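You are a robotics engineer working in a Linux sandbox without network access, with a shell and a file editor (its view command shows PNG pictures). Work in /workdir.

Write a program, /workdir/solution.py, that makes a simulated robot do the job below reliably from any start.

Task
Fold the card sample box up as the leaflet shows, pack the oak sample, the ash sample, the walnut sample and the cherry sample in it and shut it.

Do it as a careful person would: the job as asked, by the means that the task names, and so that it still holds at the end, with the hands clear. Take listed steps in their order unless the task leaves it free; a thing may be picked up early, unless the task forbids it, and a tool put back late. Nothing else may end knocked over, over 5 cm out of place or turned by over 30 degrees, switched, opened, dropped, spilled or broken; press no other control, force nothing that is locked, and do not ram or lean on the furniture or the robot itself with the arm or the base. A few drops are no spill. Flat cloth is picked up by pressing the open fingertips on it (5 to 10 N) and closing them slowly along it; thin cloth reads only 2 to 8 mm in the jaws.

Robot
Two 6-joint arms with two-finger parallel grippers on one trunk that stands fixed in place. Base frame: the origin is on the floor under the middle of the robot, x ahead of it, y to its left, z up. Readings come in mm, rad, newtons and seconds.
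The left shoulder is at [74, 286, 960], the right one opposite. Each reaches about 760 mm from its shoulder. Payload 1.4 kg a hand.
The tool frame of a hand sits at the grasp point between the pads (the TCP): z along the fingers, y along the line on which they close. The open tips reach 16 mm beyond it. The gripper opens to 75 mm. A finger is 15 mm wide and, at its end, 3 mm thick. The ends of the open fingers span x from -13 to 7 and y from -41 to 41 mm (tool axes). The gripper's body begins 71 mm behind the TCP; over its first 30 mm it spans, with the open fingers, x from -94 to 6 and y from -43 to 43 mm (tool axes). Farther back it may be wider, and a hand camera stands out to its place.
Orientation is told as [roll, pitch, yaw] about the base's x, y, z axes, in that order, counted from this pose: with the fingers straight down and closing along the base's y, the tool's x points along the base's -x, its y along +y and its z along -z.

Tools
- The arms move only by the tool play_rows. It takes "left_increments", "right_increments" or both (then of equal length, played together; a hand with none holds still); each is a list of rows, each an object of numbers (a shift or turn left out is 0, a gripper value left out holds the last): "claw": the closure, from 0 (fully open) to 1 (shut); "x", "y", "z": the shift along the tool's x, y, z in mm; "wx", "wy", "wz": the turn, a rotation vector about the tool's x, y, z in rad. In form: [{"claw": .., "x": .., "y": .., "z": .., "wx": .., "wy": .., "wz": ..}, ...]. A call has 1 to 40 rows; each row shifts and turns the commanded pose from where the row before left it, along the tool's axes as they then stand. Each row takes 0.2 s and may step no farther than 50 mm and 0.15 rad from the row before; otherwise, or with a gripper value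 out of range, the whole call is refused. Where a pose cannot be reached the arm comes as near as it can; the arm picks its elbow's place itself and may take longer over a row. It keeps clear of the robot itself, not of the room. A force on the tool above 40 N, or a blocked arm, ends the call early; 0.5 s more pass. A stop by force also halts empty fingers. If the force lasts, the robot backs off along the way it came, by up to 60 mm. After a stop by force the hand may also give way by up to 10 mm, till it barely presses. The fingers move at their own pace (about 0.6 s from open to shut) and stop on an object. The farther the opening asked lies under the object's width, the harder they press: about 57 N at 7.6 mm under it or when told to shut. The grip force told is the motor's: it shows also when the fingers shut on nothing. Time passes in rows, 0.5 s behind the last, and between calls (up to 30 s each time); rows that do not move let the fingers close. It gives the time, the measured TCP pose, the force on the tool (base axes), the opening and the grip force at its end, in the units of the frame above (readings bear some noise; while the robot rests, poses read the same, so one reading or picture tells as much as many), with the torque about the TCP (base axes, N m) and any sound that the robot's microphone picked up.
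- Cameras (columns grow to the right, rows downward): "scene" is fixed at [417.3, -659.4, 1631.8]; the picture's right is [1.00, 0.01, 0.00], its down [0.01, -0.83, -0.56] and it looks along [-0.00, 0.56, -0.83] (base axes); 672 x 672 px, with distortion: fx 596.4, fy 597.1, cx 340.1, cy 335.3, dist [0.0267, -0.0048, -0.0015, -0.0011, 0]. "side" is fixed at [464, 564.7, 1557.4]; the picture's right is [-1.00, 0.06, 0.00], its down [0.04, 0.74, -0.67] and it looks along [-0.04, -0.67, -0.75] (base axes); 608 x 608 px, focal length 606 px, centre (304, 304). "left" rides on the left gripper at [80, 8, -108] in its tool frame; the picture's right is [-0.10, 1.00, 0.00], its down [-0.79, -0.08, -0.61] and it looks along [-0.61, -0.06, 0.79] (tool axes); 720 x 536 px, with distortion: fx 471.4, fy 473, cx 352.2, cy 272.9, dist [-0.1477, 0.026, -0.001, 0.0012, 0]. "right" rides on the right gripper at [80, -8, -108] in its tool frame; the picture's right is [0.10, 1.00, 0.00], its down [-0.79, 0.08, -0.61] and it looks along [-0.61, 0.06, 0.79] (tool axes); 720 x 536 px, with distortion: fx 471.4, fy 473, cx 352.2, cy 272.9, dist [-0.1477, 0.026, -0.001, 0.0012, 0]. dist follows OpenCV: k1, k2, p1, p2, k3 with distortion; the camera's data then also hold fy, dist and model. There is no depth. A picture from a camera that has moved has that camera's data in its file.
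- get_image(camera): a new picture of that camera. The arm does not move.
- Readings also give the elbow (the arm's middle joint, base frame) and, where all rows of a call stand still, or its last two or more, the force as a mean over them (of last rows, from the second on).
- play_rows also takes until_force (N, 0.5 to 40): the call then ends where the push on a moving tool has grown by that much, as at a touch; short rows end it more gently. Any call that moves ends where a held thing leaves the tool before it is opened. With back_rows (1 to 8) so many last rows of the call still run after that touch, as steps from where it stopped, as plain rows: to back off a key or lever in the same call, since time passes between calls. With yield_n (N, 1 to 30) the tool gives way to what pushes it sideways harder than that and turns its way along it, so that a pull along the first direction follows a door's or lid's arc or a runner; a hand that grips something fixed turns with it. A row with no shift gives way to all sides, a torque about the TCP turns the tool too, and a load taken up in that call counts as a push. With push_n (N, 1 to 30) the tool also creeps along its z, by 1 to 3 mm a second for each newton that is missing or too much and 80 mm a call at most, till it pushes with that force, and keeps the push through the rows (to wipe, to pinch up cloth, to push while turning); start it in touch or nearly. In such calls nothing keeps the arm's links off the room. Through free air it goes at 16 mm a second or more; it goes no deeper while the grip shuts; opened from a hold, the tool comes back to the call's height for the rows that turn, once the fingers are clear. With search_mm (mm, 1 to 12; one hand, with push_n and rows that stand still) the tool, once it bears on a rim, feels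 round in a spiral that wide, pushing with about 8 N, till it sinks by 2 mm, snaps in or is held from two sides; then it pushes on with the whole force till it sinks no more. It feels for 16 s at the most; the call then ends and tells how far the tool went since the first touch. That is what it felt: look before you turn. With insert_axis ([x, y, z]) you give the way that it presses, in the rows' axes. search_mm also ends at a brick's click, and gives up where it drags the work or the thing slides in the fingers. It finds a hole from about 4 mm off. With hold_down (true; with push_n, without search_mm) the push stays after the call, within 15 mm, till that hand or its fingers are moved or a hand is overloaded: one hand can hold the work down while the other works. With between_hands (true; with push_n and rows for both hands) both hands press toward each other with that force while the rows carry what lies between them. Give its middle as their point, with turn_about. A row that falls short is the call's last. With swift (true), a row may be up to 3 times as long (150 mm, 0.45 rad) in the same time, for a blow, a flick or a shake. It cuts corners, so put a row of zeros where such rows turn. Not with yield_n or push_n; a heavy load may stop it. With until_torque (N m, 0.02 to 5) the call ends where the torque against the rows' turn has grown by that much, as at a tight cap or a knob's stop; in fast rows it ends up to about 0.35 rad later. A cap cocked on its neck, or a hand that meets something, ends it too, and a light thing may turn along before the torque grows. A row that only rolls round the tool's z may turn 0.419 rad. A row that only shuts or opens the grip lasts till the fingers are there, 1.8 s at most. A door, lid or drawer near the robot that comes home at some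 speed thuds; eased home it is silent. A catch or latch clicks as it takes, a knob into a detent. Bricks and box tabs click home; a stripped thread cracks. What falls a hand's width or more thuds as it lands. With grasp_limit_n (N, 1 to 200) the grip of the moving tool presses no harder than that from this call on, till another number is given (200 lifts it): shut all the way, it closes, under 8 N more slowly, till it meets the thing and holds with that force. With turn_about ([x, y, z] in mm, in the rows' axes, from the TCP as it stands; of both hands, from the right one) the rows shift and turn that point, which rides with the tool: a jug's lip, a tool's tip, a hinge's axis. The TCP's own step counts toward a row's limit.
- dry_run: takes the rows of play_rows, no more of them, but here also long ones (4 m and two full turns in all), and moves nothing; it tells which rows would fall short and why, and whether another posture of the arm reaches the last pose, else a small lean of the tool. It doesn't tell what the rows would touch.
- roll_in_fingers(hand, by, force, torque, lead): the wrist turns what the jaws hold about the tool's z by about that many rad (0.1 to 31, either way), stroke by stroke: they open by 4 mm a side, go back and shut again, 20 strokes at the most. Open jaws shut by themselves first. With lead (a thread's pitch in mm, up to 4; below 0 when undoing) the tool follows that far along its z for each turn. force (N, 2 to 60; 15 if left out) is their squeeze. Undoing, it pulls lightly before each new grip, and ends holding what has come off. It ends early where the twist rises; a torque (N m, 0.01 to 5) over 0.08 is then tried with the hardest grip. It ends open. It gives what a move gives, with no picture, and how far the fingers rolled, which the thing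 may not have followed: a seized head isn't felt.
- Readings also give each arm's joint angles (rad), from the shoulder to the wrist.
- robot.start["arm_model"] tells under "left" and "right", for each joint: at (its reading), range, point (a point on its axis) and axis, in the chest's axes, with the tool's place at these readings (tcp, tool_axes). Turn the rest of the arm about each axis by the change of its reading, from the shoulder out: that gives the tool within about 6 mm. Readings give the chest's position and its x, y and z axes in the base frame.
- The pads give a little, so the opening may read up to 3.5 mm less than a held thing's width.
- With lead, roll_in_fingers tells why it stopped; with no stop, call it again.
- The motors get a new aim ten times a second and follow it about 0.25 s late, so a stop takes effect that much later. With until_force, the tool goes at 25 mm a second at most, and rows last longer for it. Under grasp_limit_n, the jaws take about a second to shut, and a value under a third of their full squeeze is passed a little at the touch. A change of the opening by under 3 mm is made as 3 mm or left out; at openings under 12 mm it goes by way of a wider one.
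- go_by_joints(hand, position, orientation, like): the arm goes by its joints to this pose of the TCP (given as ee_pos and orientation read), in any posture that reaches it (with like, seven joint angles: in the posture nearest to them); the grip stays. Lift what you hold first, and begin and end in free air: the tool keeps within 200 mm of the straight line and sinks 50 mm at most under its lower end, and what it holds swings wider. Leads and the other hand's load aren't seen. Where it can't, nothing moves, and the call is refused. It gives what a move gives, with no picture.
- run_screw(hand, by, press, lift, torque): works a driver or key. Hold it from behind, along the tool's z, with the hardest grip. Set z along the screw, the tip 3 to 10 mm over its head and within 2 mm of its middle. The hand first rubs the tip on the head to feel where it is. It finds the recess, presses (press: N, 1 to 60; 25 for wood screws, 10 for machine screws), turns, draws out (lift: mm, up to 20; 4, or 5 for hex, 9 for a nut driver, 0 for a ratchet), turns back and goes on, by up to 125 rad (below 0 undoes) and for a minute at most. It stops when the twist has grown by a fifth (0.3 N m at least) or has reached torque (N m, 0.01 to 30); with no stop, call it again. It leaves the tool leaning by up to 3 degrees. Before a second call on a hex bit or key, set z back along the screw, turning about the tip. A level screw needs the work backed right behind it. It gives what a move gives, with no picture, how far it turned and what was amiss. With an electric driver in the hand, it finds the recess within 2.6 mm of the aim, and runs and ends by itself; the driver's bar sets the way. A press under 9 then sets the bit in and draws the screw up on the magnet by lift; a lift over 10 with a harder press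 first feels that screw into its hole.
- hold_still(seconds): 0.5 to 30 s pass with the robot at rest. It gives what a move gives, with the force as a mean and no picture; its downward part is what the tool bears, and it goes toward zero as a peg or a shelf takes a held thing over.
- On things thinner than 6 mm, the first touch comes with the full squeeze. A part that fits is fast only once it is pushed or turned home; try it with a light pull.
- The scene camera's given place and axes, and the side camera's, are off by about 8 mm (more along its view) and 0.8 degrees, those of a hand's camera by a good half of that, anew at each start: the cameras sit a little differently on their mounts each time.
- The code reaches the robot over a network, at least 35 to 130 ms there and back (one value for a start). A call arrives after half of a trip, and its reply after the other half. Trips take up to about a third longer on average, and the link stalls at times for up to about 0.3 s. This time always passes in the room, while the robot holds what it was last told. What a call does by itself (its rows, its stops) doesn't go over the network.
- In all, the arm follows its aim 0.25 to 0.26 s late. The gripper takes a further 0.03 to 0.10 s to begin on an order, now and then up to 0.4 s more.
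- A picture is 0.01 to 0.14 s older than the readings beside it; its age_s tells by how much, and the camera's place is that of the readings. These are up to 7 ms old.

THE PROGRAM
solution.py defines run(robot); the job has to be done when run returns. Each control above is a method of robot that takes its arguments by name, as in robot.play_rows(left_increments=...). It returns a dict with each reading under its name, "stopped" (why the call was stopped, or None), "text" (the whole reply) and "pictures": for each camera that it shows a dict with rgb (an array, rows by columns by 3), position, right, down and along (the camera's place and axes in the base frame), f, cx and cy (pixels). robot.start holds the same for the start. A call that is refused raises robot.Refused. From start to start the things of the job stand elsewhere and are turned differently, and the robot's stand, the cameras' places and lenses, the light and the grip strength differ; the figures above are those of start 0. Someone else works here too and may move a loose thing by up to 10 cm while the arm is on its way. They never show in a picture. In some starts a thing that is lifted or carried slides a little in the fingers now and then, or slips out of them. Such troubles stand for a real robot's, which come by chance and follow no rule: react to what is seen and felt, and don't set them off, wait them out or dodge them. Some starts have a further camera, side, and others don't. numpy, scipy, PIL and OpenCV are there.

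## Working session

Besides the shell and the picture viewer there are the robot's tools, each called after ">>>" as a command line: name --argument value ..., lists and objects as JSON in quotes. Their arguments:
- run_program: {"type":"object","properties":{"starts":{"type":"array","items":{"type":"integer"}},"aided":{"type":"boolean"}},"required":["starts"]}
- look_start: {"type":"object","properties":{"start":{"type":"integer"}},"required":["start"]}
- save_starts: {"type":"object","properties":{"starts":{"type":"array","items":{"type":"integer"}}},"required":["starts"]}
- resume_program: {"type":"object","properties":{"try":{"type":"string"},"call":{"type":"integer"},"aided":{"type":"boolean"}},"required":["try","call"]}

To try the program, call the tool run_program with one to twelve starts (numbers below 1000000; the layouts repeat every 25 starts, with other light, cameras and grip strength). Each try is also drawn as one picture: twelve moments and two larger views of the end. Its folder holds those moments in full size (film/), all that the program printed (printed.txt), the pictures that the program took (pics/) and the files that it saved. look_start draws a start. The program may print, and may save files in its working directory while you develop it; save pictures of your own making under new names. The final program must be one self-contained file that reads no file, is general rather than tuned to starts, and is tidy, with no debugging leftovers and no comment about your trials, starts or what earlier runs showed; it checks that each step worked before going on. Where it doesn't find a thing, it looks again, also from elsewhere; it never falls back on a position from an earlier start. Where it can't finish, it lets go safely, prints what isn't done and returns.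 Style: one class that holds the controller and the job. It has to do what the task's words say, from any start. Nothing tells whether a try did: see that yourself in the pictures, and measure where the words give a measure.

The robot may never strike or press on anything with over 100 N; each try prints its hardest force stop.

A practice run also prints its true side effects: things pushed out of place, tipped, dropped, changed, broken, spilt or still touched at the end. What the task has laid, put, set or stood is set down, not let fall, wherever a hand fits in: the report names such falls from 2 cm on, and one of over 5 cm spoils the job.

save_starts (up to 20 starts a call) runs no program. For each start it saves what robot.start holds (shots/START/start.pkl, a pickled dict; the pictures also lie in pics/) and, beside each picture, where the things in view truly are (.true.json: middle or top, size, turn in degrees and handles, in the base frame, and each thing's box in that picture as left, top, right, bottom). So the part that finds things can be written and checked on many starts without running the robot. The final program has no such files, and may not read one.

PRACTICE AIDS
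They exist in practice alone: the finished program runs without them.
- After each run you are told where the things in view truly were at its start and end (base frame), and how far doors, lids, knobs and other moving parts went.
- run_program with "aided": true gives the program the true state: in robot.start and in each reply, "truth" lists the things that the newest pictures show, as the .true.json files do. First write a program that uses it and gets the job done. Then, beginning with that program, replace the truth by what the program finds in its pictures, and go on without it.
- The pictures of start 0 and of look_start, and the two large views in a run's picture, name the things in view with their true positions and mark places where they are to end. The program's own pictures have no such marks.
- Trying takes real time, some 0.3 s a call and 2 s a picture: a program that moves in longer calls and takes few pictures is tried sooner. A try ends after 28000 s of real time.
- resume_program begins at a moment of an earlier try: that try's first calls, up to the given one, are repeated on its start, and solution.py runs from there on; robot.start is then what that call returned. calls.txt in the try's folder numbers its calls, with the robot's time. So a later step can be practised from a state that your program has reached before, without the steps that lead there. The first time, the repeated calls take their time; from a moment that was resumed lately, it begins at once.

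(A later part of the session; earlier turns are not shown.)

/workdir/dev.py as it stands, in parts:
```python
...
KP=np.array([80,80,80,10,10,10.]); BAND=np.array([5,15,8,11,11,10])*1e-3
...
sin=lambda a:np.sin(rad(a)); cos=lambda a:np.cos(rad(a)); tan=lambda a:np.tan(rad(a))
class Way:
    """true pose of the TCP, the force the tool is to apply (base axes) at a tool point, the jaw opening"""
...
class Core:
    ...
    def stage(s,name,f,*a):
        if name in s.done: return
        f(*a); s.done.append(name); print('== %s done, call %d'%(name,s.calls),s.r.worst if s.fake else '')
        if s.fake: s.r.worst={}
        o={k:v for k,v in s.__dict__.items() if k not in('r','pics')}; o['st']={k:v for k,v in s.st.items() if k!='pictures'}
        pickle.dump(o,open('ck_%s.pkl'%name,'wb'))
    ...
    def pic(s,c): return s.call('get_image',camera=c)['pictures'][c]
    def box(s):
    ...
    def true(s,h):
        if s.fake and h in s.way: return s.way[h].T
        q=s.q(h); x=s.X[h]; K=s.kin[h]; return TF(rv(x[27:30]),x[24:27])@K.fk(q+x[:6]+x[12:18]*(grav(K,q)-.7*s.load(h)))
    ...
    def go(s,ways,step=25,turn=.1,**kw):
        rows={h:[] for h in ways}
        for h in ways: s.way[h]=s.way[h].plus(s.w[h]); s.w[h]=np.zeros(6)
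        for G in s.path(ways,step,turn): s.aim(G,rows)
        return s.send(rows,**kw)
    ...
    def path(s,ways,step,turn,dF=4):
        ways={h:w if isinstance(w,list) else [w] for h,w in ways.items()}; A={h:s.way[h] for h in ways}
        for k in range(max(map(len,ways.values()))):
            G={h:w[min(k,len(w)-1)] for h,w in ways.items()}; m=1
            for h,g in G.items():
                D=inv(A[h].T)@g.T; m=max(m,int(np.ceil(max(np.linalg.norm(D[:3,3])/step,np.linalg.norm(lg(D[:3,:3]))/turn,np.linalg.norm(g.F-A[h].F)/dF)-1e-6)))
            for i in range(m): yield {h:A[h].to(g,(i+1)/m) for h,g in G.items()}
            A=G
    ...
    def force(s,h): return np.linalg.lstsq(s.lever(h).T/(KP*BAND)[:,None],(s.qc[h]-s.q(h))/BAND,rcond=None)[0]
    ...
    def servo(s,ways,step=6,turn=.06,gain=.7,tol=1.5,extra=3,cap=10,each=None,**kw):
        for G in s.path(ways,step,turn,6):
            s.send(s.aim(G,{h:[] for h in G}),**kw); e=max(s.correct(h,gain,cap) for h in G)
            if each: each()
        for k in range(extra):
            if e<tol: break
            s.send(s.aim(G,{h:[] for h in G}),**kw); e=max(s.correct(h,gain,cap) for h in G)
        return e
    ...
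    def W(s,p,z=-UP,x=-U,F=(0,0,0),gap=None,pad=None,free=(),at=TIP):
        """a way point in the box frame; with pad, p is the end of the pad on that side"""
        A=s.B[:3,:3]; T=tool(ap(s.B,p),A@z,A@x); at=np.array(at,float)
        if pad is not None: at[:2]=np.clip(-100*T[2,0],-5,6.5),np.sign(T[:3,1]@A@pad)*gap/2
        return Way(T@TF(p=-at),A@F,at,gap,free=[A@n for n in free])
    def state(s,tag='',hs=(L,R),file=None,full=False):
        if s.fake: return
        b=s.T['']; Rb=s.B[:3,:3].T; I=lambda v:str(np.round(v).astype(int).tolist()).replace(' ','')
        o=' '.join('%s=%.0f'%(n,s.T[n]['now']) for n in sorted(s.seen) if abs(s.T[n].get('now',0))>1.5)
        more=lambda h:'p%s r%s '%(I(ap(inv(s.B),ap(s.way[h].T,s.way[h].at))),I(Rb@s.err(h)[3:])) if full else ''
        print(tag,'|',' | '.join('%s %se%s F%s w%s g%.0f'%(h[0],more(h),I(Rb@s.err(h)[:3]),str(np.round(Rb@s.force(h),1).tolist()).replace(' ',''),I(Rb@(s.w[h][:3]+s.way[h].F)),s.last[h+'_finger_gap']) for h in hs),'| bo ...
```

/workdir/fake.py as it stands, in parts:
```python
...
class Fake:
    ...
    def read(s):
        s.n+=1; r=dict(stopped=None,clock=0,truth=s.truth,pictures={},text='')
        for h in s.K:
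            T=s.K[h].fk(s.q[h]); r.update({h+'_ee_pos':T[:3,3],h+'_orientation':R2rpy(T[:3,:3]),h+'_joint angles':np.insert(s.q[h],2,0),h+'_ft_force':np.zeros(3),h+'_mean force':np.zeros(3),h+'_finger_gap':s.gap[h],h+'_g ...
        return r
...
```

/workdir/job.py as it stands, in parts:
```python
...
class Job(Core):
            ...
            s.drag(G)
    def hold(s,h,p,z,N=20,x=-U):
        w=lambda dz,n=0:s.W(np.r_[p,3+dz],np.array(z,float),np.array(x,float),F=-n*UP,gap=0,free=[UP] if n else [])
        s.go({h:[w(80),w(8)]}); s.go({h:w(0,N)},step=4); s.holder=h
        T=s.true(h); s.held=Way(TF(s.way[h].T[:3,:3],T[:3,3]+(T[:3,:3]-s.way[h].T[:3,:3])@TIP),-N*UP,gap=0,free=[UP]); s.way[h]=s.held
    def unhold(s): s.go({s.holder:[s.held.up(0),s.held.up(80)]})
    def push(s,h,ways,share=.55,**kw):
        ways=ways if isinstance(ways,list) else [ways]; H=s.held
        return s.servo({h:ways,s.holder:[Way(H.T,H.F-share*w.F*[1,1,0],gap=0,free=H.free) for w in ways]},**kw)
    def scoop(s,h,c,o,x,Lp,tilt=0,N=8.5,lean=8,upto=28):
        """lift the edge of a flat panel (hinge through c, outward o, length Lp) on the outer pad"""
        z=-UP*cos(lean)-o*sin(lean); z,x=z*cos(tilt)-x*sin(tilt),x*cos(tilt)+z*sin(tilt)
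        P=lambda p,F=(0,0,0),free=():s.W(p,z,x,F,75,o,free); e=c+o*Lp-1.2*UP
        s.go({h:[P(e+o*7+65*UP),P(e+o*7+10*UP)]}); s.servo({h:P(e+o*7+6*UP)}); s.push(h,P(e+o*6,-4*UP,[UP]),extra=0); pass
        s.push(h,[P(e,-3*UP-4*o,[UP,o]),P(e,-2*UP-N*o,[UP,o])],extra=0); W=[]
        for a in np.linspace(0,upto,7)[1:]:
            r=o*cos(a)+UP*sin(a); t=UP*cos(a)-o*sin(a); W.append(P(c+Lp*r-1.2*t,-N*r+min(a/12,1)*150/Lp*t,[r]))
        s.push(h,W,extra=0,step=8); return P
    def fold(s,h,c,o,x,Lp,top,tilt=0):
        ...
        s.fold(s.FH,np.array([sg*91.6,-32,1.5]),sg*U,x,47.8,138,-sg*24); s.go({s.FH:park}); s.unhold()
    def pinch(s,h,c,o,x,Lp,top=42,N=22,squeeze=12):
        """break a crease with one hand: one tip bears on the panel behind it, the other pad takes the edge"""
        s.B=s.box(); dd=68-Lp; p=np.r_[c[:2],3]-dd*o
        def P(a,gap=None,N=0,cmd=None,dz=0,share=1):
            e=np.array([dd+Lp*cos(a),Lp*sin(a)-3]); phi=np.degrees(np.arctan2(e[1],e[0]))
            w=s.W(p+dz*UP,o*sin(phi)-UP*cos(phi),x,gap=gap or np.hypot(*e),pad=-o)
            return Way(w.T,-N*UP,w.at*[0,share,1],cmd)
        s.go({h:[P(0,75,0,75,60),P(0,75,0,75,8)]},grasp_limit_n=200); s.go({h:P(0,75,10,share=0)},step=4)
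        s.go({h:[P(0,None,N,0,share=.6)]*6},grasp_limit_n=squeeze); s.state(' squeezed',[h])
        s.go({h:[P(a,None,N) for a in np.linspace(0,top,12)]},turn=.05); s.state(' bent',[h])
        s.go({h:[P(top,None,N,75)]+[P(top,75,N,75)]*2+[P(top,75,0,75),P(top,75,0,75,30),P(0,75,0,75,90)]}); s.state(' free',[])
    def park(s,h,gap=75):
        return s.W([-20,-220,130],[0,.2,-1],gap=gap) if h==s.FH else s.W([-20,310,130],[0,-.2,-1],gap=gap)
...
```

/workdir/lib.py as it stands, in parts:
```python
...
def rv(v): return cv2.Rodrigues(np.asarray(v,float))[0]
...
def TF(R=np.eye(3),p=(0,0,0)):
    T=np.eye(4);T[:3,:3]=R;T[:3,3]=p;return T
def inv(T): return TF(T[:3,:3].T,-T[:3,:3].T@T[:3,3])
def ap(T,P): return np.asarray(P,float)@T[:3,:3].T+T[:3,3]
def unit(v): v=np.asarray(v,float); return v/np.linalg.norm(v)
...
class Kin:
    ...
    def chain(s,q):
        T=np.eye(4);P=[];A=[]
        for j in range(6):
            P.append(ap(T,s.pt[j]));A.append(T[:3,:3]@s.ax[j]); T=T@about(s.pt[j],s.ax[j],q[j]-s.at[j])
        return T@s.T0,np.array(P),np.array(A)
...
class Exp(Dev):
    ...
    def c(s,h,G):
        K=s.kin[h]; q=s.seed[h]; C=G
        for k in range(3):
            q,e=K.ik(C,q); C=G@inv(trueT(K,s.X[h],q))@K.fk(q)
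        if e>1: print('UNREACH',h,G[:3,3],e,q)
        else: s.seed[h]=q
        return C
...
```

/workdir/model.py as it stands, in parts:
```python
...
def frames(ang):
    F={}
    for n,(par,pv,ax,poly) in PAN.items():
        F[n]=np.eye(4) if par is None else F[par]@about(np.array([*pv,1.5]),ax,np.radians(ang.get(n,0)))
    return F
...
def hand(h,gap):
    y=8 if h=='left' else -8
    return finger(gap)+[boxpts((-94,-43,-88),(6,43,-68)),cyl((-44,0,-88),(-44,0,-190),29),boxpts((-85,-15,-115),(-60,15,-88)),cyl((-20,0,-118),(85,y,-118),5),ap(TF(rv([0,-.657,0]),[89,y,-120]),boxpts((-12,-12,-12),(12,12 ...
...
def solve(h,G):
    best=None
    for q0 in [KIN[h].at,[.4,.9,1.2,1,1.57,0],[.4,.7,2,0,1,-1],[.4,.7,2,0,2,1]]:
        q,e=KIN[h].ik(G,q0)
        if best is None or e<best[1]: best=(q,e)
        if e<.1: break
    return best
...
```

>>> resume_program --try "029_start12" --call 31 --aided true

```text
start 12: the program ran to its end; ended at 146 s after 38 calls; force stops 0; side effects: none; picture: runs/037_start12/film.png
truly, at the start (base frame, mm): card sample box middle [445.0, -132.0, 741.0], turned 14.0 degrees; oak sample middle [467.0, -399.0, 748.0], turned -169.0 degrees; card sample box inside top [445.0, -130.0, 743.0], turned 14.0 degrees; ash sample middle [367.0, -400.0, 748.0], turned 130.0 degrees; walnut sample middle [411.0, 349.0, 748.0], turned 45.0 degrees; cherry sample middle [485.0, 234.0, 748.0], turned 20.0 degrees; card sample box left side middle [333.0, -160.0, 741.0], turned to 0.0 degrees (shut 90.0, open 0.0); card sample box left front ear middle [358.0, -259.0, 741.0], turned to -0.0 degrees (shut 90.0, open 0.0); card sample box front wall middle [470.0, -229.0, 741.0], turned to -0.0 degrees (shut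 90.0, open 0.0); card sample box left lid wing middle [294.0, 36.0, 741.0], turned to 0.0 degrees (shut 90.0, open 0.0); card sample box left back ear middle [308.0, -63.0, 741.0], turned to 0.0 degrees (shut 90.0, open 0.0); card sample box wall top middle [477.0, -256.0, 741.0], turned to -0.0 degrees (shut 90.0, open 0.0); card sample box inner wall middle [483.0, -282.0, 741.0], turned to 0.0 degrees (shut 90.0, open 0.0); card sample box lid middle [397.0, 59.0, 741.0], turned to 0.0 degrees (shut 90.0, open 0.0); card sample box back wall middle [420.0, -34.0, 741.0], turned to -0.0 degrees (shut 90.0, open 0.0); card sample box lid flap middle [374.0, 147.0, 741.0], turned to 0.0 degrees (shut 90.0, open 0.0)
truly, at the end (base frame, mm): card sample box middle [395.0, -114.0, 742.0], turned 2.0 degrees; oak sample middle [467.0, -399.0, 748.0], turned -169.0 degrees; card sample box inside top [395.0, -113.0, 743.0], turned 2.0 degrees; ash sample middle [367.0, -400.0, 748.0], turned 130.0 degrees; walnut sample middle [411.0, 349.0, 748.0], turned 45.0 degrees; cherry sample middle [485.0, 234.0, 748.0], turned 20.0 degrees; card sample box lid flap middle [388.0, 171.0, 749.0], turned to 22.3 degrees (shut 90.0, open 0.0); card sample box inner wall middle [399.0, -268.0, 750.0], turned to 3.0 degrees (shut 90.0, open 0.0); card sample box wall top middle [399.0, -243.0, 742.0], turned to 13.0 degrees (shut 90.0, open 0.0); card sample box lid middle [390.0, 82.0, 741.0], turned to 0.0 degrees (shut 90.0, open 0.0); card sample box front wall middle [398.0, -215.0, 742.0], turned to -0.0 degrees (shut 90.0, open 0.0); card sample box left lid wing middle [285.0, 82.0, 742.0], turned to 0.2 degrees (shut 90.0, open 0.0); card sample box left front ear middle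 [283.0, -220.0, 748.0], turned to 0.0 degrees (shut 90.0, open 0.0); card sample box right lid wing middle [494.0, 87.0, 748.0], turned to 19.2 degrees (shut 90.0, open 0.0); card sample box right front ear middle [513.0, -214.0, 746.0], turned to 0.0 degrees (shut 90.0, open 0.0); card sample box back wall middle [393.0, -14.0, 742.0], turned to -0.0 degrees (shut 90.0, open 0.0)
truly, parts that move: card sample box left side turns from 90 (shut) to 0 (open) degrees: 0 at the start, 0 to 41.7 on the way, 15.9 at the end; card sample box left front ear turns from 90 (shut) to 0 (open) degrees: -0 at the start, -0 to -0 on the way, 0 at the end; card sample box front wall turns from 90 (shut) to 0 (open) degrees: -0 at the start, -0.1 to -0 on the way, -0 at the end; card sample box left lid wing turns from 90 (shut) to 0 (open) degrees: 0 at the start, 0 to 0.2 on the way, 0.2 at the end; card sample box left back ear turns from 90 (shut) to 0 (open) degrees: 0 at the start, 0 to 0 on the way, 0 at the end; card sample box wall top turns from 90 (shut) to 0 (open) degrees: -0 at the start, -0.1 to 35.3 on the way, 13 at the end; card sample box inner wall turns from 90 (shut) to 0 (open) degrees: 0 at the start, 0 to 19.1 on the way, 3 at the end; card sample box lid turns from 90 (shut) to 0 (open) degrees: 0 at the start, 0 to 0.1 on the way, 0 at the end
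resumed runs/029_start12/ck_place.pkl
 squeezed | r e[1,-1,1] F[-0.8,-0.1,-22.9] w[0,0,-22] g65 | box [1,0,1] 1  
 bent | r e[-5,-4,-6] F[-3.0,-1.1,-18.3] w[0,0,-22] g29 | box [1,-1,1] 1  rs=11
 free |  | box [2,0,2] 1  rs=11
 squeezed | r e[0,-2,1] F[-1.1,-1.3,-26.7] w[0,0,-22] g65 | box [-1,0,1] 1  
 bent | r e[-4,-2,1] F[-0.8,-0.0,-20.9] w[0,0,-22] g59 | box [-1,0,1] 1  ls=42
 free |  | box [-1,0,2] 1  ls=16
 squeezed | r e[-2,-2,1] F[-1.4,0.6,-25.6] w[0,0,-22] g65 | box [0,-1,2] 1  ls=16 rs=11
 bent | r e[-6,-12,-1] F[-0.5,3.3,-18.8] w[0,0,-22] g48 | box [0,0,1] 1  iw=19 ls=16 rs=11 wt=35
 free |  | box [0,2,2] 1  iw=3 ls=16 rs=11 wt=13
 squeezed | l e[2,-2,0] F[0.2,-0.5,-21.8] w[0,0,-22] g66 | box [1,0,2] 1  iw=3 wt=13
 bent | l e[3,-2,0] F[-0.8,-0.2,-19.7] w[0,0,-22] g56 | box [0,0,2] 1  iw=3 rlw=47 wt=13
 free |  | box [0,0,2] 1  iw=3 rlw=19 wt=13
 squeezed | l e[-3,3,0] F[0.5,0.6,-25.0] w[0,0,-22] g67 | box [-1,0,2] 1  iw=3 rlw=19 wt=13
 bent | l e[11,1,-7] F[-0.6,-0.8,-19.0] w[0,0,-22] g22 | box [-2,-1,2] 2  iw=3 rlw=19 wt=13
 free |  | box [-3,-1,2] 2  iw=3 rlw=19 wt=13
 squeezed | l e[-3,2,0] F[0.3,0.0,-24.4] w[0,0,-22] g65 | box [1,3,2] 2  iw=3 rlw=19 wt=13
 bent | l e[-6,8,-2] F[0.4,-0.7,-20.5] w[0,0,-22] g48 | box [1,2,2] 2  iw=3 lff=49 rlw=19 wt=13
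 free |  | box [1,1,2] 2  iw=3 lff=22 rlw=19 wt=13
== crease done, call 69
```

```bash
cd /workdir && python3 - <<'E'
s=open('job.py').read()
a=s.index('    def pinch('); b=s.index('    def park(')
s=s[:a]+'''    def pinch(s,h,c,o,x,Lp,top=42,N=22,squeeze=12,name=None,bias=0,share=.6,pic=False):
        """break a crease with one hand: one tip bears on the panel behind it, the other pad takes the edge"""
        s.B=s.box(); dd=68-Lp; p=np.r_[c[:2],3]-dd*o
        def P(a,gap=None,N=0,cmd=None,dz=0,share=1):
            e=np.array([dd+Lp*cos(a),Lp*sin(a)-3]); phi=np.degrees(np.arctan2(e[1],e[0]))-bias
            w=s.W(p+dz*UP,o*sin(phi)-UP*cos(phi),x,gap=gap or np.hypot(*e),pad=-o)
            return Way(w.T,-N*UP,w.at*[0,share,1],cmd)
        def tell(tag):
            if s.fake: return
            T=inv(s.B)@s.true(h); g=s.last[h+'_finger_gap']; sg=np.sign(T[:3,1]@o); t=[ap(T,[0,k*sg*g/2,16])-np.r_[c[:2],0] for k in(-1,1)]; a=s.T[name]['now']
            print('  %s g%.1f f%.0f a%.1f in %.1f,%.1f out r%.1f n%.1f'%(tag,g,s.last[h+'_grasp_force'],a,t[0]@o,t[0][2],(t[1]-1.5*UP)@(o*cos(a)+UP*sin(a))-Lp,(t[1]-1.5*UP)@(UP*cos(a)-o*sin(a))))
        s.go({h:[P(0,75,0,75,60),P(0,75,0,75,8)]},grasp_limit_n=200); s.go({h:P(0,75,10,share=0)},step=4); tell('down')
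        s.go({h:[P(0,None,N,0,share=share)]*6},grasp_limit_n=squeeze); tell('sq')
        if pic: s.pic(h)
        for a in [0,3,6,10,15,20,27,34,42,50,58,66]:
            if a>top: break
            s.go({h:P(a,None,N)},turn=.05); tell(a)
            if not s.fake and s.last[h+'_finger_gap']<45: break
        top=min(a,top); s.go({h:[P(top,None,N,75)]+[P(top,75,N,75)]*2+[P(top,75,0,75),P(top,75,0,75,30),P(0,75,0,75,90)]}); s.state(' free',[])
'''+s[b:]
open('job.py','w').write(s)
E
cat > solution.py <<'E'
import sys,re; sys.path.insert(0,'/workdir')
from job import *
def run(robot):
    s=Job(robot,12); A=np.array
    try:
        s.B=s.box(); s.go({h:s.park(h) for h in(L,R)}); s.pic('scene')
        s.pinch(s.FH,A([91.6,-20,0]),U,V,47.8,50,name='rs',pic=True); s.go({s.FH:s.park(s.FH)})
        s.pinch(s.LH,A([-87,211,0]),-U,V,40,50,name='llw',pic=True); s.go({s.LH:s.W([0,211,110])})
        s.pinch(s.LH,A([87,211,0]),U,V,40,50,name='rlw',squeeze=8); s.go({s.LH:s.W([0,211,110])})
        s.pinch(s.LH,A([0,267.6,0]),V,-U,40.7,50,name='lff',squeeze=16,N=26); s.go({s.LH:s.park(s.LH)})
    except RuntimeError as e: print(e)
E
CK=place python3 fake.py 12
```

```text
resumed runs/029_start12/ck_place.pkl
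```

>>> resume_program --try "029_start12" --call 31 --aided true

```text
start 12: the program ran to its end; ended at 127 s after 54 calls; force stops 0; side effects: none; picture: runs/038_start12/film.png
truly, at the start (base frame, mm): card sample box middle [445.0, -132.0, 741.0], turned 14.0 degrees; oak sample middle [467.0, -399.0, 748.0], turned -169.0 degrees; card sample box inside top [445.0, -130.0, 743.0], turned 14.0 degrees; ash sample middle [367.0, -400.0, 748.0], turned 130.0 degrees; walnut sample middle [411.0, 349.0, 748.0], turned 45.0 degrees; cherry sample middle [485.0, 234.0, 748.0], turned 20.0 degrees; card sample box left side middle [333.0, -160.0, 741.0], turned to 0.0 degrees (shut 90.0, open 0.0); card sample box left front ear middle [358.0, -259.0, 741.0], turned to -0.0 degrees (shut 90.0, open 0.0); card sample box front wall middle [470.0, -229.0, 741.0], turned to -0.0 degrees (shut 90.0, open 0.0); card sample box left lid wing middle [294.0, 36.0, 741.0], turned to 0.0 degrees (shut 90.0, open 0.0); card sample box left back ear middle [308.0, -63.0, 741.0], turned to 0.0 degrees (shut 90.0, open 0.0); card sample box wall top middle [477.0, -256.0, 741.0], turned to -0.0 degrees (shut 90.0, open 0.0); card sample box inner wall middle [483.0, -282.0, 741.0], turned to 0.0 degrees (shut 90.0, open 0.0); card sample box lid middle [397.0, 59.0, 741.0], turned to 0.0 degrees (shut 90.0, open 0.0); card sample box back wall middle [420.0, -34.0, 741.0], turned to -0.0 degrees (shut 90.0, open 0.0); card sample box lid flap middle [374.0, 147.0, 741.0], turned to 0.0 degrees (shut 90.0, open 0.0)
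truly, at the end (base frame, mm): card sample box middle [399.0, -115.0, 742.0], turned 1.0 degrees; oak sample middle [467.0, -399.0, 748.0], turned -169.0 degrees; card sample box inside top [399.0, -113.0, 743.0], turned 1.0 degrees; ash sample middle [367.0, -400.0, 748.0], turned 130.0 degrees; walnut sample middle [411.0, 349.0, 748.0], turned 45.0 degrees; cherry sample middle [485.0, 234.0, 748.0], turned 20.0 degrees; card sample box lid flap middle [394.0, 172.0, 748.0], turned to 18.1 degrees (shut 90.0, open 0.0); card sample box inner wall middle [403.0, -270.0, 742.0], turned to 0.1 degrees (shut 90.0, open 0.0); card sample box wall top middle [402.0, -243.0, 742.0], turned to -0.0 degrees (shut 90.0, open 0.0); card sample box lid middle [396.0, 82.0, 741.0], turned to 0.0 degrees (shut 90.0, open 0.0); card sample box front wall middle [401.0, -215.0, 742.0], turned to 0.0 degrees (shut 90.0, open 0.0); card sample box left lid wing middle [290.0, 83.0, 742.0], turned to 0.1 degrees (shut 90.0, open 0.0); card sample box left front ear middle [286.0, -219.0, 742.0], turned to 0.0 degrees (shut 90.0, open 0.0); card sample box right lid wing middle [501.0, 87.0, 743.0], turned to 3.7 degrees (shut 90.0, open 0.0); card sample box right front ear middle [517.0, -215.0, 746.0], turned to 0.0 degrees (shut 90.0, open 0.0); card sample box back wall middle [397.0, -14.0, 742.0], turned to -0.0 degrees (shut 90.0, open 0.0)
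truly, parts that move: card sample box left side turns from 90 (shut) to 0 (open) degrees: 0 at the start, 0 to 0 on the way, 0 at the end; card sample box left front ear turns from 90 (shut) to 0 (open) degrees: -0 at the start, -0 to -0 on the way, 0 at the end; card sample box front wall turns from 90 (shut) to 0 (open) degrees: -0 at the start, -0 to -0 on the way, 0 at the end; card sample box left lid wing turns from 90 (shut) to 0 (open) degrees: 0 at the start, 0 to 0.3 on the way, 0.1 at the end; card sample box left back ear turns from 90 (shut) to 0 (open) degrees: 0 at the start, 0 to 0 on the way, 0 at the end; card sample box wall top turns from 90 (shut) to 0 (open) degrees: -0 at the start, -0.1 to -0 on the way, -0 at the end; card sample box inner wall turns from 90 (shut) to 0 (open) degrees: 0 at the start, 0 to 0.1 on the way, 0.1 at the end; card sample box lid turns from 90 (shut) to 0 (open) degrees: 0 at the start, 0 to 0.1 on the way, 0 at the end
resumed runs/029_start12/ck_place.pkl
  down g74.4 f0 a0.0 in -23.3,4.1 out r3.2 n-1.1
  sq g65.1 f13 a0.1 in -16.8,4.3 out r0.4 n0.5
  0 g65.1 f13 a0.5 in -16.7,4.4 out r0.5 n0.6
  3 g64.8 f12 a3.1 in -16.9,4.3 out r0.2 n0.5
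  6 g64.8 f12 a5.8 in -17.0,4.1 out r0.2 n0.3
  10 g64.8 f11 a9.5 in -16.9,4.3 out r0.6 n0.4
  15 g64.4 f9 a13.9 in -16.9,4.5 out r0.6 n0.4
  20 g63.6 f14 a19.4 in -17.5,4.2 out r-0.3 n0.1
  27 g62.9 f11 a26.0 in -17.3,4.5 out r0.1 n0.2
  34 g47.0 f0 a10.4 in -15.5,4.2 out r-16.5 n14.7
  42 g24.4 f0 a10.4 in -13.3,5.1 out r-36.7 n12.4
 free |  | box [2,0,2] 1  rs=10
  down g74.7 f0 a0.0 in -24.4,3.5 out r10.2 n-1.0
  sq g69.6 f15 a0.1 in -26.2,3.2 out r3.3 n-1.7
  0 g69.6 f15 a0.1 in -26.5,3.3 out r3.0 n-1.5
  3 g62.9 f13 a0.3 in -26.1,3.5 out r-3.2 n1.0
  6 g47.7 f4 a0.0 in -25.3,3.6 out r-17.6 n2.1
  10 g31.8 f2 a0.1 in -23.0,3.7 out r-31.2 n2.9
 free |  | box [-2,-1,2] 1  
  down g74.4 f0 a0.0 in -30.0,3.2 out r4.3 n-2.0
  sq g66.6 f11 a0.8 in -24.8,2.7 out r1.7 n-1.5
  0 g66.6 f11 a0.8 in -25.2,2.4 out r1.4 n-1.9
  3 g66.6 f11 a3.5 in -24.6,3.0 out r2.0 n-1.3
  6 g66.2 f10 a6.9 in -24.1,2.9 out r2.2 n-1.6
  10 g66.2 f9 a10.8 in -24.7,3.2 out r1.8 n-1.4
  15 g65.9 f8 a15.1 in -24.3,3.5 out r2.3 n-1.4
  20 g65.1 f4 a19.9 in -24.1,3.7 out r2.2 n-1.0
  27 g27.0 f0 a3.7 in -21.2,3.5 out r-34.3 n7.2
 free |  | box [3,1,2] 1  rlw=4
  down g74.7 f0 a0.1 in -24.1,3.1 out r9.8 n-1.1
  sq g64.4 f14 a0.2 in -23.8,2.0 out r-0.1 n-2.1
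  0 g64.4 f14 a0.3 in -23.1,2.2 out r0.6 n-2.0
  3 g64.4 f13 a3.1 in -24.2,2.8 out r-0.6 n-1.5
  6 g64.4 f13 a5.7 in -24.2,2.8 out r-0.5 n-1.6
  10 g64.0 f14 a9.5 in -24.0,2.9 out r-0.6 n-1.5
  15 g63.6 f15 a14.8 in -23.8,2.4 out r-0.5 n-2.1
  20 g63.3 f13 a20.2 in -24.0,3.2 out r-0.4 n-1.4
  27 g62.2 f14 a27.3 in -23.5,3.6 out r-0.0 n-1.4
  34 g61.0 f13 a33.8 in -23.2,3.4 out r-0.1 n-1.7
  42 g54.0 f8 a40.6 in -17.6,4.0 out r-0.6 n-1.8
  50 g47.4 f7 a43.3 in -10.4,3.9 out r-0.4 n-1.7
 free |  | box [0,1,2] 1  lff=18 rlw=4
```

```bash
cd /workdir
python3 - <<'E'
s=open('job.py').read()
a=s.index('    def scoop('); b=s.index('    def pinch(')
s=s[:a]+'''    def fold(s,h,name,c,o,x,Lp,top,tilt=0,N=8,lean=-2):
        """lift the edge of a flat panel (hinge through c, outward o, length Lp) on the outer pad and push it over"""
        rt=lambda a:(o*cos(a)+UP*sin(a),UP*cos(a)-o*sin(a))
        def P(p,a=0,F=(0,0,0),free=()):
            l=np.interp(a,[0,35,80],[lean,lean-10,5]); k=np.interp(a,[30,90],[0,tilt]); z=-UP*cos(l)-o*sin(l)
            return s.W(p,z*cos(k)-x*sin(k),x*cos(k)+z*sin(k),F,75,o,free)
        def tell():
            if s.fake: return
            t=ap(inv(s.B)@s.true(h),s.way[h].at)-c-(inv(s.B)@s.box())[:3,3]; a=s.T[name]['now']; r,n=rt(a); F=s.B[:3,:3].T@s.force(h)
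            print('  a%.0f r%.1f n%.1f F%.0f,%.0f'%(a,t@r-Lp,t@n,F@r,F@n),end=';')
        e=c+o*Lp-1.5*UP
        s.go({h:[P(e+o*7+65*UP),P(e+o*7+10*UP)]}); s.servo({h:P(e+o*7+6*UP)}); s.push(h,P(e+o*6,0,-5*UP,[UP]),extra=0); tell()
        s.push(h,[P(e,0,-4*UP-6*o,[UP,o]),P(e,0,-3*UP-(N+2)*o,[UP,o])],extra=0,each=tell); W=[]
        for a in np.linspace(0,36,8)[1:]:
            r,t=rt(a); W.append(P(c+Lp*r-1.5*t,a,-np.interp(a,[20,36],[N,N-3])*r+min(a/20,1)*100/Lp*t,[r] if a<30 else []))
        for a in np.linspace(45,top,int((top-45)/9)+1):
            r,t=rt(a); d=np.interp(a,[36,70],[0,10])
            p=c+Lp*r-1.5*t-d*UP if a<83 else c+(Lp-10)*r-np.interp(a,[100,170],[1.5,2])*t
            W.append(P(p,a,130/(Lp-10)*t if a>83 else -4*o))
        s.push(h,W,step=9,each=tell); print(); s.state(' bent')
        back=[P(c+(Lp-10)*rt(a)[0]-4*rt(a)[1],90) for a in(top-20,100)]; p=c+o*30+UP*(Lp-8)
        s.go({h:back+[P(p,90),P(p+25*UP,90)]}); s.state(' free',[])
    def side(s,sg):
        s.B=s.box(); x=sg*V; park=s.W([sg*60,-130,80],[0,.35,-1],x=x,gap=75); s.go({s.FH:[s.W([sg*60,-130,90],[0,.35,-1],gap=75),park]})
        s.hold(s.LH,[-sg*35,45],[.15,-.4,-1],22,[-1,-.4*(sg>0),0]); s.B=s.box()
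        s.fold(s.FH,'lr'[sg>0]+'s',np.array([sg*91.6,-45,1.5]),sg*U,x,47.8,138,-sg*22); s.go({s.FH:park}); s.unhold()
'''+s[b:]
open('job.py','w').write(s)
E
cat > solution.py <<'E'
import sys,re; sys.path.insert(0,'/workdir')
from job import *
def run(robot):
    s=Job(robot,12); A=np.array
    try:
        s.B=s.box(); s.go({h:s.park(h) for h in(L,R)}); s.pic('scene')
        s.stage('far',s.side,1)
        s.stage('near',s.side,-1)
    except RuntimeError as e: print(e)
E
CK=place python3 fake.py 12
```

```text
resumed runs/029_start12/ck_place.pkl

== far done, call 69 {'cmd arms': (8, (15, 14), 'call 42'), 'arms': (11, (15, 14), 'call 52')}

== near done, call 105 {'cmd arms': (8, (17, 15), 'call 77'), 'arms': (9, (10, 8), 'call 90')}
```

```bash
cd /workdir && cat > opt.py <<'E'
"""offline pose optimiser: sphere model of both arms"""
from job import *
import model,fake
from scipy.spatial.distance import cdist
from scipy.optimize import minimize
def _sph(H,r):
    lo,hi=H.min(0),H.max(0); from scipy.spatial import ConvexHull
    E=ConvexHull(H).equations; g=np.stack(np.meshgrid(*[np.linspace(a,b,max(2,int((b-a)/4))) for a,b in zip(lo,hi)]),-1).reshape(-1,3)
    d=-(g@E[:,:3].T+E[:,3]).max(1); g=g[d>0]; d=d[d>0]; out=[]; left=np.ones(len(g),bool)
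    while left.any():
        i=np.argmax(np.where(left,d,-1)); out.append(np.r_[g[i],d[i]+2]); left&=np.linalg.norm(g-g[i],axis=1)>d[i]+r
    return np.array(out)
_C={}
def spheres(K,q,h,gap):
    gap=75 if gap>30 else 0
    if (h,gap) not in _C: _C[h,gap]=np.concatenate([_sph(H,9) for H in model.hand(h,gap)])
    T,P,A=K.chain(q); S=_C[h,gap].copy(); S[:,:3]=ap(T,S[:,:3]); o=A[4]*np.sign(A[4]@(P[4]-ap(T,[-44,0,-167])))
    seg=lambda a,b,r,n:np.c_[np.linspace(a,b,n),np.full(n,r)]; d=unit(P[3]-P[2]); f=rv(A[2]*np.arctan2(60,245))@d; e=P[2]+.45*(P[3]-245*f-P[2])
    return np.r_[S,seg(P[4]+o*10,P[4]+o*42,36,3),seg(P[4]+o*12,P[3]+o*52,26,3),seg(P[3]-A[3]*15,P[3]+A[3]*15,40,2),seg(e,P[3],33,9),seg(P[2]-A[2]*20,P[2]+A[2]*20,44,2)]
def gapof(A,B): return (cdist(A[:,:3],B[:,:3])-A[:,3:]-B[:,3]).min()
class Opt:
    def __init__(s,B=(392,-115,0)):
        s.j=j=Job(fake.Fake(12),12); j.B=TF(rv([0,0,rad(B[2])]),[B[0],B[1],740]); s.seed={}
    def pose(s,h,w,k=0):
        j=s.j; K=j.kin[h]
        try: q,tau=j.solve(h,w,s.seed.get((h,k),K.at))
        except RuntimeError:
            try: q,tau=j.solve(h,w,K.at)
            except RuntimeError as e: return None
        s.seed[h,k]=q; qc=q+tau/KP; g=75 if w.gap is None else w.gap; D=spheres(K,q+j.X[h][:6],h,g); C=spheres(K,qc,h,g)
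        lim=np.minimum(np.minimum(q,qc)-K.rng[:,0],K.rng[:,1]-np.maximum(q,qc)); c=C[:-11]
        plate=(np.hypot(np.maximum(c[:,0]-140,0),np.maximum(c[:,2]-830,0))-c[:,3]).min()
        return D,C,{h[0]+' lim%d'%(lim.argmin()+1):lim.min()*200-24,h[0]+' plate':plate-30,h[0]+' torque':(.27-abs(tau/KP).max())*300}
    def score(s,ways,cache=None):
        P={h:[s.pose(h,w,k) for k,w in enumerate(ws)] for h,ws in ways.items()}; P.update(cache or {})
        if any(p is None for ps in P.values() for p in ps): return {'unreach':-200}
        m={}
        for ps in P.values():
            for p in ps:
                for k,v in p[2].items(): m[k]=min(m.get(k,1e9),v)
        if len(P)==2:
            n=max(map(len,P.values())); G=lambda h,k:P[h][min(k,len(P[h])-1)]
            m['arms']=min(gapof(G(L,k)[0],G(R,k)[0]) for k in range(n))-24; m['cmd']=min(gapof(G(L,k)[1],G(R,k)[1]) for k in range(n))-30
        return m
    def best(s,f,x0,sd,cost=lambda x:0,n=250,lo=None,hi=None,cap=15):
        rng=np.random.default_rng(0); x=np.array(x0,float); sd=np.array(sd,float)
        def val(x): m=s.score(f(x)); v=np.minimum(list(m.values()),cap); return v.min()+.03*v.mean()-cost(x),m
        b,m=val(x)
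        for i in range(n):
            y=x+sd*rng.normal(size=len(x))*(rng.random(len(x))<.5)*(1-.8*i/n)
            if lo is not None: y=np.clip(y,lo,hi)
            v,mm=val(y)
            if v>b: b,m,x=v,mm,y
        print(np.round(x,2).tolist(),{k:round(v) for k,v in m.items() if v<25}); return x
def hpose(j,p,N): return j.W([p[0],p[1],3],[p[2],p[3],-1],[cos(p[4]),sin(p[4]),0],F=-N*UP,gap=0)
E
cat > o1.py <<'E'
from opt import *
import time
O=Opt(); j=O.j
def pusher(c,o,x,Lp,top,tilt,lean=-2):
    W=[]
    for a in (0,36,60,90,115,top):
        r,t=o*cos(a)+UP*sin(a),UP*cos(a)-o*sin(a); l=np.interp(a,[0,35,80],[lean,lean-10,5]); k=np.interp(a,[30,90],[0,tilt]); z=-UP*cos(l)-o*sin(l)
        W.append(j.W(c+(Lp-10*(a>50))*r,z*cos(k)-x*sin(k),x*cos(k)+z*sin(k),-8*r+2*t if a<40 else 4*t,75,o))
    return W
for sg in(1,-1):
  for xs in(1,-1):
    t=time.time(); print(sg,xs,end=' ')
    O.best(lambda p:{L:[hpose(j,p,20)],R:pusher(np.array([sg*91.6,p[5],1.5]),sg*U,xs*V,47.8,138,-xs*p[6])},[-sg*35,55,.15,-.4,190,-45,22],[20,10,.1,.1,30,10,6],lambda p:.15*(p[1]-p[5]),150,[-75,-60,-1,-1,0,-55,0],[75,66,1,1,360,55,35])
print(time.time()-t)
E
python3 o1.py
```

```text
1 1 Traceback (most recent call last):
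  File "/workdir/o1.py", line 13, in <module>
    O.best(lambda p:{L:[hpose(j,p,20)],R:pusher(np.array([sg*91.6,p[5],1.5]),sg*U,xs*V,47.8,138,-xs*p[6])},[-sg*35,55,.15,-.4,190,-45,22],[20,10,.1,.1,30,10,6],lambda p:.15*(p[1]-p[5]),150,[-75,-60,-1,-1,0,-55,0],[75,66,1,1,360,55,35])
    ~~~~~~^^^^^^^^^^^^^^^^^^^^^^^^^^^^^^^^^^^^^^^^^^^^^^^^^^^^^^^^^^^^^^^^^^^^^^^^^^^^^^^^^^^^^^^^^^^^^^^^^^^^^^^^^^^^^^^^^^^^^^^^^^^^^^^^^^^^^^^^^^^^^^^^^^^^^^^^^^^^^^^^^^^^^^^^^^^^^^^^^^^^^^^^^^^^^^^^^^^^^^^^^^^^^^^^^^^^^^^^^^^^^^^^^
  File "/workdir/opt.py", line 48, in best
    b,m=val(x)
        ~~~^^^
  File "/workdir/opt.py", line 47, in val
    def val(x): m=s.score(f(x)); v=np.minimum(list(m.values()),cap); return v.min()+.03*v.mean()-cost(x),m
                  ~~~~~~~^^^^^^
  File "/workdir/opt.py", line 35, in score
    P={h:[s.pose(h,w,k) for k,w in enumerate(ws)] for h,ws in ways.items()}; P.update(cache or {})
          ~~~~~~^^^^^^^
  File "/workdir/opt.py", line 30, in pose
    s.seed[h,k]=q; qc=q+tau/KP; g=75 if w.gap is None else w.gap; D=spheres(K,q+j.X[h][:6],h,g); C=spheres(K,qc,h,g)
                                                                    ~~~~~~~^^^^^^^^^^^^^^^^^^^^
  File "/workdir/opt.py", line 16, in spheres
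    if (h,gap) not in _C: _C[h,gap]=np.concatenate([_sph(H,9) for H in model.hand(h,gap)])
                                    ~~~~~~~~~~~~~~^^^^^^^^^^^^^^^^^^^^^^^^^^^^^^^^^^^^^^^^
ValueError: all the input arrays must have same number of dimensions, but the array at index 0 has 1 dimension(s) and the array at index 1 has 2 dimension(s)
```

```bash
cd /workdir && sed -i 's/    return np.array(out)$/    return np.array(out).reshape(-1,4)/; s/np.linspace(a,b,max(2,int((b-a)\/4)))/np.linspace(a,b,max(5,int((b-a)\/4)))/' opt.py && python3 o1.py
```

```text
1 1 [-59.79, 43.93, 0.19, -0.47, 232.46, -22.42, 22.69] {'l plate': 16, 'l torque': 16, 'r lim6': 15, 'r torque': 19, 'arms': 22, 'cmd': 15}
1 -1 [-58.54, 35.21, 0.06, -0.57, 238.1, -31.61, 31.14] {'l torque': 22, 'r torque': 24, 'arms': 15, 'cmd': 16}
-1 1 [65.63, -49.0, -0.13, -0.99, 183.25, -55.0, 0.0] {'l torque': 7, 'r lim6': -3, 'r torque': 21, 'arms': 10}
-1 -1 [70.39, 38.48, 0.09, -0.79, 192.18, -36.57, 26.28] {'l torque': 16, 'r torque': 25, 'arms': 16}
2.1663827896118164
```

```bash
cd /workdir && cat >> opt.py <<'E'
from scipy.spatial import ConvexHull
_E={}
def cloud(ang,names=None):
    F=model.frames(ang); out=[]
    for n in names or model.PAN:
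        P=np.array(model.PAN[n][3]); e=np.concatenate([np.linspace(a,b,int(np.linalg.norm(b-a)/5)+2) for a,b in zip(P,np.roll(P,1,0))]); c=P.mean(0)
        e=np.r_[e,c+(e[::3]-c)*.6]; out.append(ap(F[n],np.c_[e,np.full(len(e),1.5)]))
    P=np.concatenate(out); return P[P[:,2]>4]
def clear(j,h,w,P):
    g=round(75 if w.gap is None else w.gap)
    if (h,g) not in _E: _E[h,g]=[np.unique(np.round(ConvexHull(H).equations,4),axis=0) for H in model.hand(h,g)]
    Q=ap(inv(w.T)@j.B,P); return min((Q@E[:,:3].T+E[:,3]).max(1).min() for E in _E[h,g])-1.5 if len(P) else 99
E
python3 - <<'E'
s=open('/workdir/opt.py').read()
s=s.replace("def val(x): m=s.score(f(x));","def val(x): w=f(x); ex=w.pop('box',{}); m=dict(s.score(w),**ex);")
open('/workdir/opt.py','w').write(s)
s=open('/workdir/o1.py').read()
s=s[:s.index('for sg in')]+'''
for sg,xs in((1,1),(-1,-1)):
    P=np.concatenate([cloud({'rs':138}),cloud({'rs':77})]) if sg>0 else np.r_[cloud({'rs':77,'ls':138}),cloud({'rs':90})]
    for x0 in([-sg*45,45,.15,-.5,200,-30,22],[-sg*60,45,.15,-.5,120,-30,22]):
      O.best(lambda p:{L:[hpose(j,p,20)],'box':{'box':2*(clear(j,L,hpose(j,p,20),P)-6)},R:pusher(np.array([sg*91.6,p[5],1.5]),sg*U,xs*V,47.8,138,-xs*p[6])},x0,[20,10,.1,.1,30,10,6],lambda p:.1*(p[1]-p[5]),700,[-75,-60,-1,-1,0,-55,0],[75,66,1,1,360,55,35])
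'''
open('/workdir/o1.py','w').write(s)
E
python3 o1.py
```

```text
[-27.81, 49.18, 0.24, -0.89, 174.58, -25.51, 35.0] {'l plate': 17, 'l torque': 15, 'r lim6': 18, 'r torque': 19, 'arms': 15, 'cmd': 18, 'box': 25}
[-75.0, -60.0, 0.28, -0.49, 78.33, -19.33, 35.0] {'l plate': 19, 'l torque': 23, 'r lim6': 15, 'r torque': 19, 'cmd': 16}
[0.35, 66.0, 0.24, -1.0, 210.74, -37.25, 33.86] {'l torque': 15, 'r torque': 25, 'arms': 15, 'box': 17}
[15.55, 62.84, 0.27, -1.0, 156.7, -46.56, 20.15] {'l torque': 17, 'r torque': 24, 'arms': 15, 'box': 16}
```

```bash
cd /workdir && python3 - <<'E'
s=open('job.py').read()
s=s.replace("""    def hold(s,h,p,z,N=20,x=-U):
        w=lambda dz,n=0:s.W(np.r_[p,3+dz],np.array(z,float),np.array(x,float),F=-n*UP,gap=0,free=[UP] if n else [])
""","""    def hold(s,h,p,N=20):
        w=lambda dz,n=0:s.W([p[0],p[1],3+dz],np.r_[p[2:4],-1],np.array([cos(p[4]),sin(p[4]),0]),F=-n*UP,gap=0,free=[UP] if n else [])
""")
s=s.replace("s.hold(s.LH,[-sg*35,45],[.15,-.4,-1],22,[-1,-.4*(sg>0),0])","s.hold(s.LH,[-50,48,.2,-.6,215] if sg>0 else [10,64,.25,-.9,185],20)")
s=s.replace("np.array([sg*91.6,-45,1.5]),sg*U,x,47.8,138,-sg*22)","np.array([sg*91.6,-26 if sg>0 else -42,1.5]),sg*U,x,47.8,138,-sg*26,7)")
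open('job.py','w').write(s)
E
CK=place python3 fake.py 12
```

```text
resumed runs/029_start12/ck_place.pkl

== far done, call 69 {'left plate': (33, 14, 'call 35')}

== near done, call 105 {}
```

>>> resume_program --try "029_start12" --call 31 --aided true

```text
start 12: the program ran to its end; ended at 122 s after 79 calls; force stops 0; side effects: none; picture: runs/039_start12/film.png
truly, at the start (base frame, mm): card sample box middle [445.0, -132.0, 741.0], turned 14.0 degrees; oak sample middle [467.0, -399.0, 748.0], turned -169.0 degrees; card sample box inside top [445.0, -130.0, 743.0], turned 14.0 degrees; ash sample middle [367.0, -400.0, 748.0], turned 130.0 degrees; walnut sample middle [411.0, 349.0, 748.0], turned 45.0 degrees; cherry sample middle [485.0, 234.0, 748.0], turned 20.0 degrees; card sample box left side middle [333.0, -160.0, 741.0], turned to 0.0 degrees (shut 90.0, open 0.0); card sample box left front ear middle [358.0, -259.0, 741.0], turned to -0.0 degrees (shut 90.0, open 0.0); card sample box front wall middle [470.0, -229.0, 741.0], turned to -0.0 degrees (shut 90.0, open 0.0); card sample box left lid wing middle [294.0, 36.0, 741.0], turned to 0.0 degrees (shut 90.0, open 0.0); card sample box left back ear middle [308.0, -63.0, 741.0], turned to 0.0 degrees (shut 90.0, open 0.0); card sample box wall top middle [477.0, -256.0, 741.0], turned to -0.0 degrees (shut 90.0, open 0.0); card sample box inner wall middle [483.0, -282.0, 741.0], turned to 0.0 degrees (shut 90.0, open 0.0); card sample box lid middle [397.0, 59.0, 741.0], turned to 0.0 degrees (shut 90.0, open 0.0); card sample box back wall middle [420.0, -34.0, 741.0], turned to -0.0 degrees (shut 90.0, open 0.0); card sample box lid flap middle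 [374.0, 147.0, 741.0], turned to 0.0 degrees (shut 90.0, open 0.0)
truly, at the end (base frame, mm): card sample box middle [395.0, -115.0, 742.0], turned 1.0 degrees; oak sample middle [467.0, -399.0, 748.0], turned -169.0 degrees; card sample box inside top [395.0, -113.0, 743.0], turned 1.0 degrees; ash sample middle [367.0, -400.0, 748.0], turned 130.0 degrees; walnut sample middle [411.0, 349.0, 748.0], turned 45.0 degrees; cherry sample middle [485.0, 234.0, 748.0], turned 20.0 degrees; card sample box back wall middle [392.0, -14.0, 742.0], turned to 0.0 degrees (shut 90.0, open 0.0); card sample box wall top middle [398.0, -243.0, 742.0], turned to -0.0 degrees (shut 90.0, open 0.0); card sample box inner wall middle [398.0, -270.0, 742.0], turned to 0.1 degrees (shut 90.0, open 0.0); card sample box left front ear middle [281.0, -220.0, 742.0], turned to 0.0 degrees (shut 90.0, open 0.0); card sample box front wall middle [397.0, -216.0, 742.0], turned to 0.0 degrees (shut 90.0, open 0.0); card sample box right back ear middle [508.0, -12.0, 742.0], turned to 0.1 degrees (shut 90.0, open 0.0); card sample box left back ear middle [277.0, -17.0, 742.0], turned to 0.1 degrees (shut 90.0, open 0.0); card sample box lid middle [390.0, 81.0, 741.0], turned to -0.0 degrees (shut 90.0, open 0.0); card sample box right side middle [510.0, -112.0, 742.0], turned to 0.0 degrees (shut 90.0, open 0.0); card sample box left side middle [279.0, -117.0, 742.0], turned to 0.0 degrees (shut 90.0, open 0.0)
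truly, parts that move: card sample box left side turns from 90 (shut) to 0 (open) degrees: 0 at the start, 0 to 0 on the way, 0 at the end; card sample box left front ear turns from 90 (shut) to 0 (open) degrees: -0 at the start, -0 to 0.1 on the way, 0 at the end; card sample box front wall turns from 90 (shut) to 0 (open) degrees: -0 at the start, -0 to -0 on the way, 0 at the end; card sample box left lid wing turns from 90 (shut) to 0 (open) degrees: 0 at the start, 0 to 0 on the way, 0 at the end; card sample box left back ear turns from 90 (shut) to 0 (open) degrees: 0 at the start, 0 to 0.1 on the way, 0.1 at the end; card sample box wall top turns from 90 (shut) to 0 (open) degrees: -0 at the start, -0.1 to -0 on the way, -0 at the end; card sample box inner wall turns from 90 (shut) to 0 (open) degrees: 0 at the start, 0 to 0.1 on the way, 0.1 at the end; card sample box lid turns from 90 (shut) to 0 (open) degrees: 0 at the start, 0 to 0 on the way, -0 at the end
resumed runs/029_start12/ck_place.pkl
  a0 r6.9 n4.8 F2,-11;  a0 r4.0 n4.8 F-2,-7;  a0 r-6.3 n3.7 F-4,-7;  a-0 r-15.5 n3.2 F-7,-7;  a-0 r-21.3 n2.4 F-3,-5;  a-0 r-29.8 n2.0 F-3,-4;  a-0 r-34.3 n2.4 F-2,-5;  a-0 r-41.1 n2.2 F-2,-4;  a0 r-44.2 n3.0 F-1,-4;  a0 r-44.2 n5.2 F0,-5;  a0 r-28.4 n12.7 F-0,2;  a0 r-12.2 n24.5 F-1,3;  a0 r-11.7 n28.2 F-2,5;  a0 r-13.8 n33.9 F-1,4;  a0 r-17.7 n37.2 F-1,3;  a0 r-20.8 n39.0 F-1,2;  a0 r-24.2 n35.1 F-1,2;  a0 r-30.0 n34.3 F-1,3;  a0 r-30.9 n36.2 F-1,2;  a0 r-35.7 n36.3 F-0,1;  a0 r-38.9 n37.9 F-1,2;  a0 r-42.9 n37.5 F0,1;  a0 r-52.6 n36.4 F0,0;  a0 r-59.6 n33.6 F0,-0;  a0 r-63.4 n32.4 F1,-1;  a0 r-68.9 n29.3 F0,-1;  a0 r-73.2 n25.4 F1,-1;
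 bent | l e[0,0,0] F[-1.6,1.7,-17.8] w[-1,0,-20] g0 | r e[0,0,0] F[0.3,0.6,-0.3] w[0,0,0] g75 | box [0,0,1] 1  
 free |  | box [0,0,1] 1  
== far done, call 71 
  a0 r7.6 n4.5 F1,-11;  a0 r8.0 n4.9 F-4,-8;  a-0 r-30.3 n1.6 F-4,-7;  a-0 r-42.2 n1.8 F-5,-5;  a0 r-53.8 n4.9 F-0,1;  a0 r-52.4 n3.0 F0,1;  a0 r-49.3 n2.1 F0,0;  a0 r-45.5 n1.5 F0,1;  a0 r-37.3 n4.3 F1,-0;  a0 r-34.6 n8.1 F2,-1;  a0 r0.8 n24.4 F0,1;  a0 r-9.7 n29.3 F1,-2;  a0 r-8.7 n30.7 F1,-2;  a0 r-14.3 n31.6 F0,-2;  a0 r-19.1 n33.2 F0,-2;  a0 r-21.3 n33.2 F0,-2;  a0 r-24.9 n33.9 F-0,-0;  a0 r-29.0 n34.8 F-0,-2;  a0 r-32.7 n35.3 F-0,-1;  a0 r-36.9 n36.7 F-0,-2;  a0 r-40.7 n37.3 F-0,-1;  a0 r-42.0 n35.8 F-0,1;  a0 r-48.9 n34.6 F-0,1;  a0 r-54.4 n33.6 F-0,3;  a0 r-64.9 n33.5 F-0,1;  a0 r-64.9 n28.8 F-0,2;  a0 r-72.1 n25.1 F-1,2;
 bent | l e[0,1,1] F[2.0,-2.7,-21.4] w[1,-1,-20] g0 | r e[2,0,0] F[-0.1,-0.1,0.6] w[0,0,1] g75 | box [0,1,1] 1  
 free |  | box [0,1,1] 1  
== near done, call 110
```

```bash
cd /workdir && python3 - <<'E'
s=open('job.py').read()
s=s.replace("N=8,lean=-2","N=8,lean=5.5").replace("[lean,lean-10,5]","[lean,lean-12,5]")
s=s.replace("""F@r,F@n),end=';')
""","""F@r,F@n),end=';') if a<75 else 0
            if a<15 and t@r-Lp<-15: raise RuntimeError('slipped')
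""")
open('job.py','w').write(s)
E
CK=place python3 fake.py 12
```

```text
resumed runs/029_start12/ck_place.pkl

== far done, call 69 {'left plate': (33, 14, 'call 35')}

== near done, call 105 {}
```

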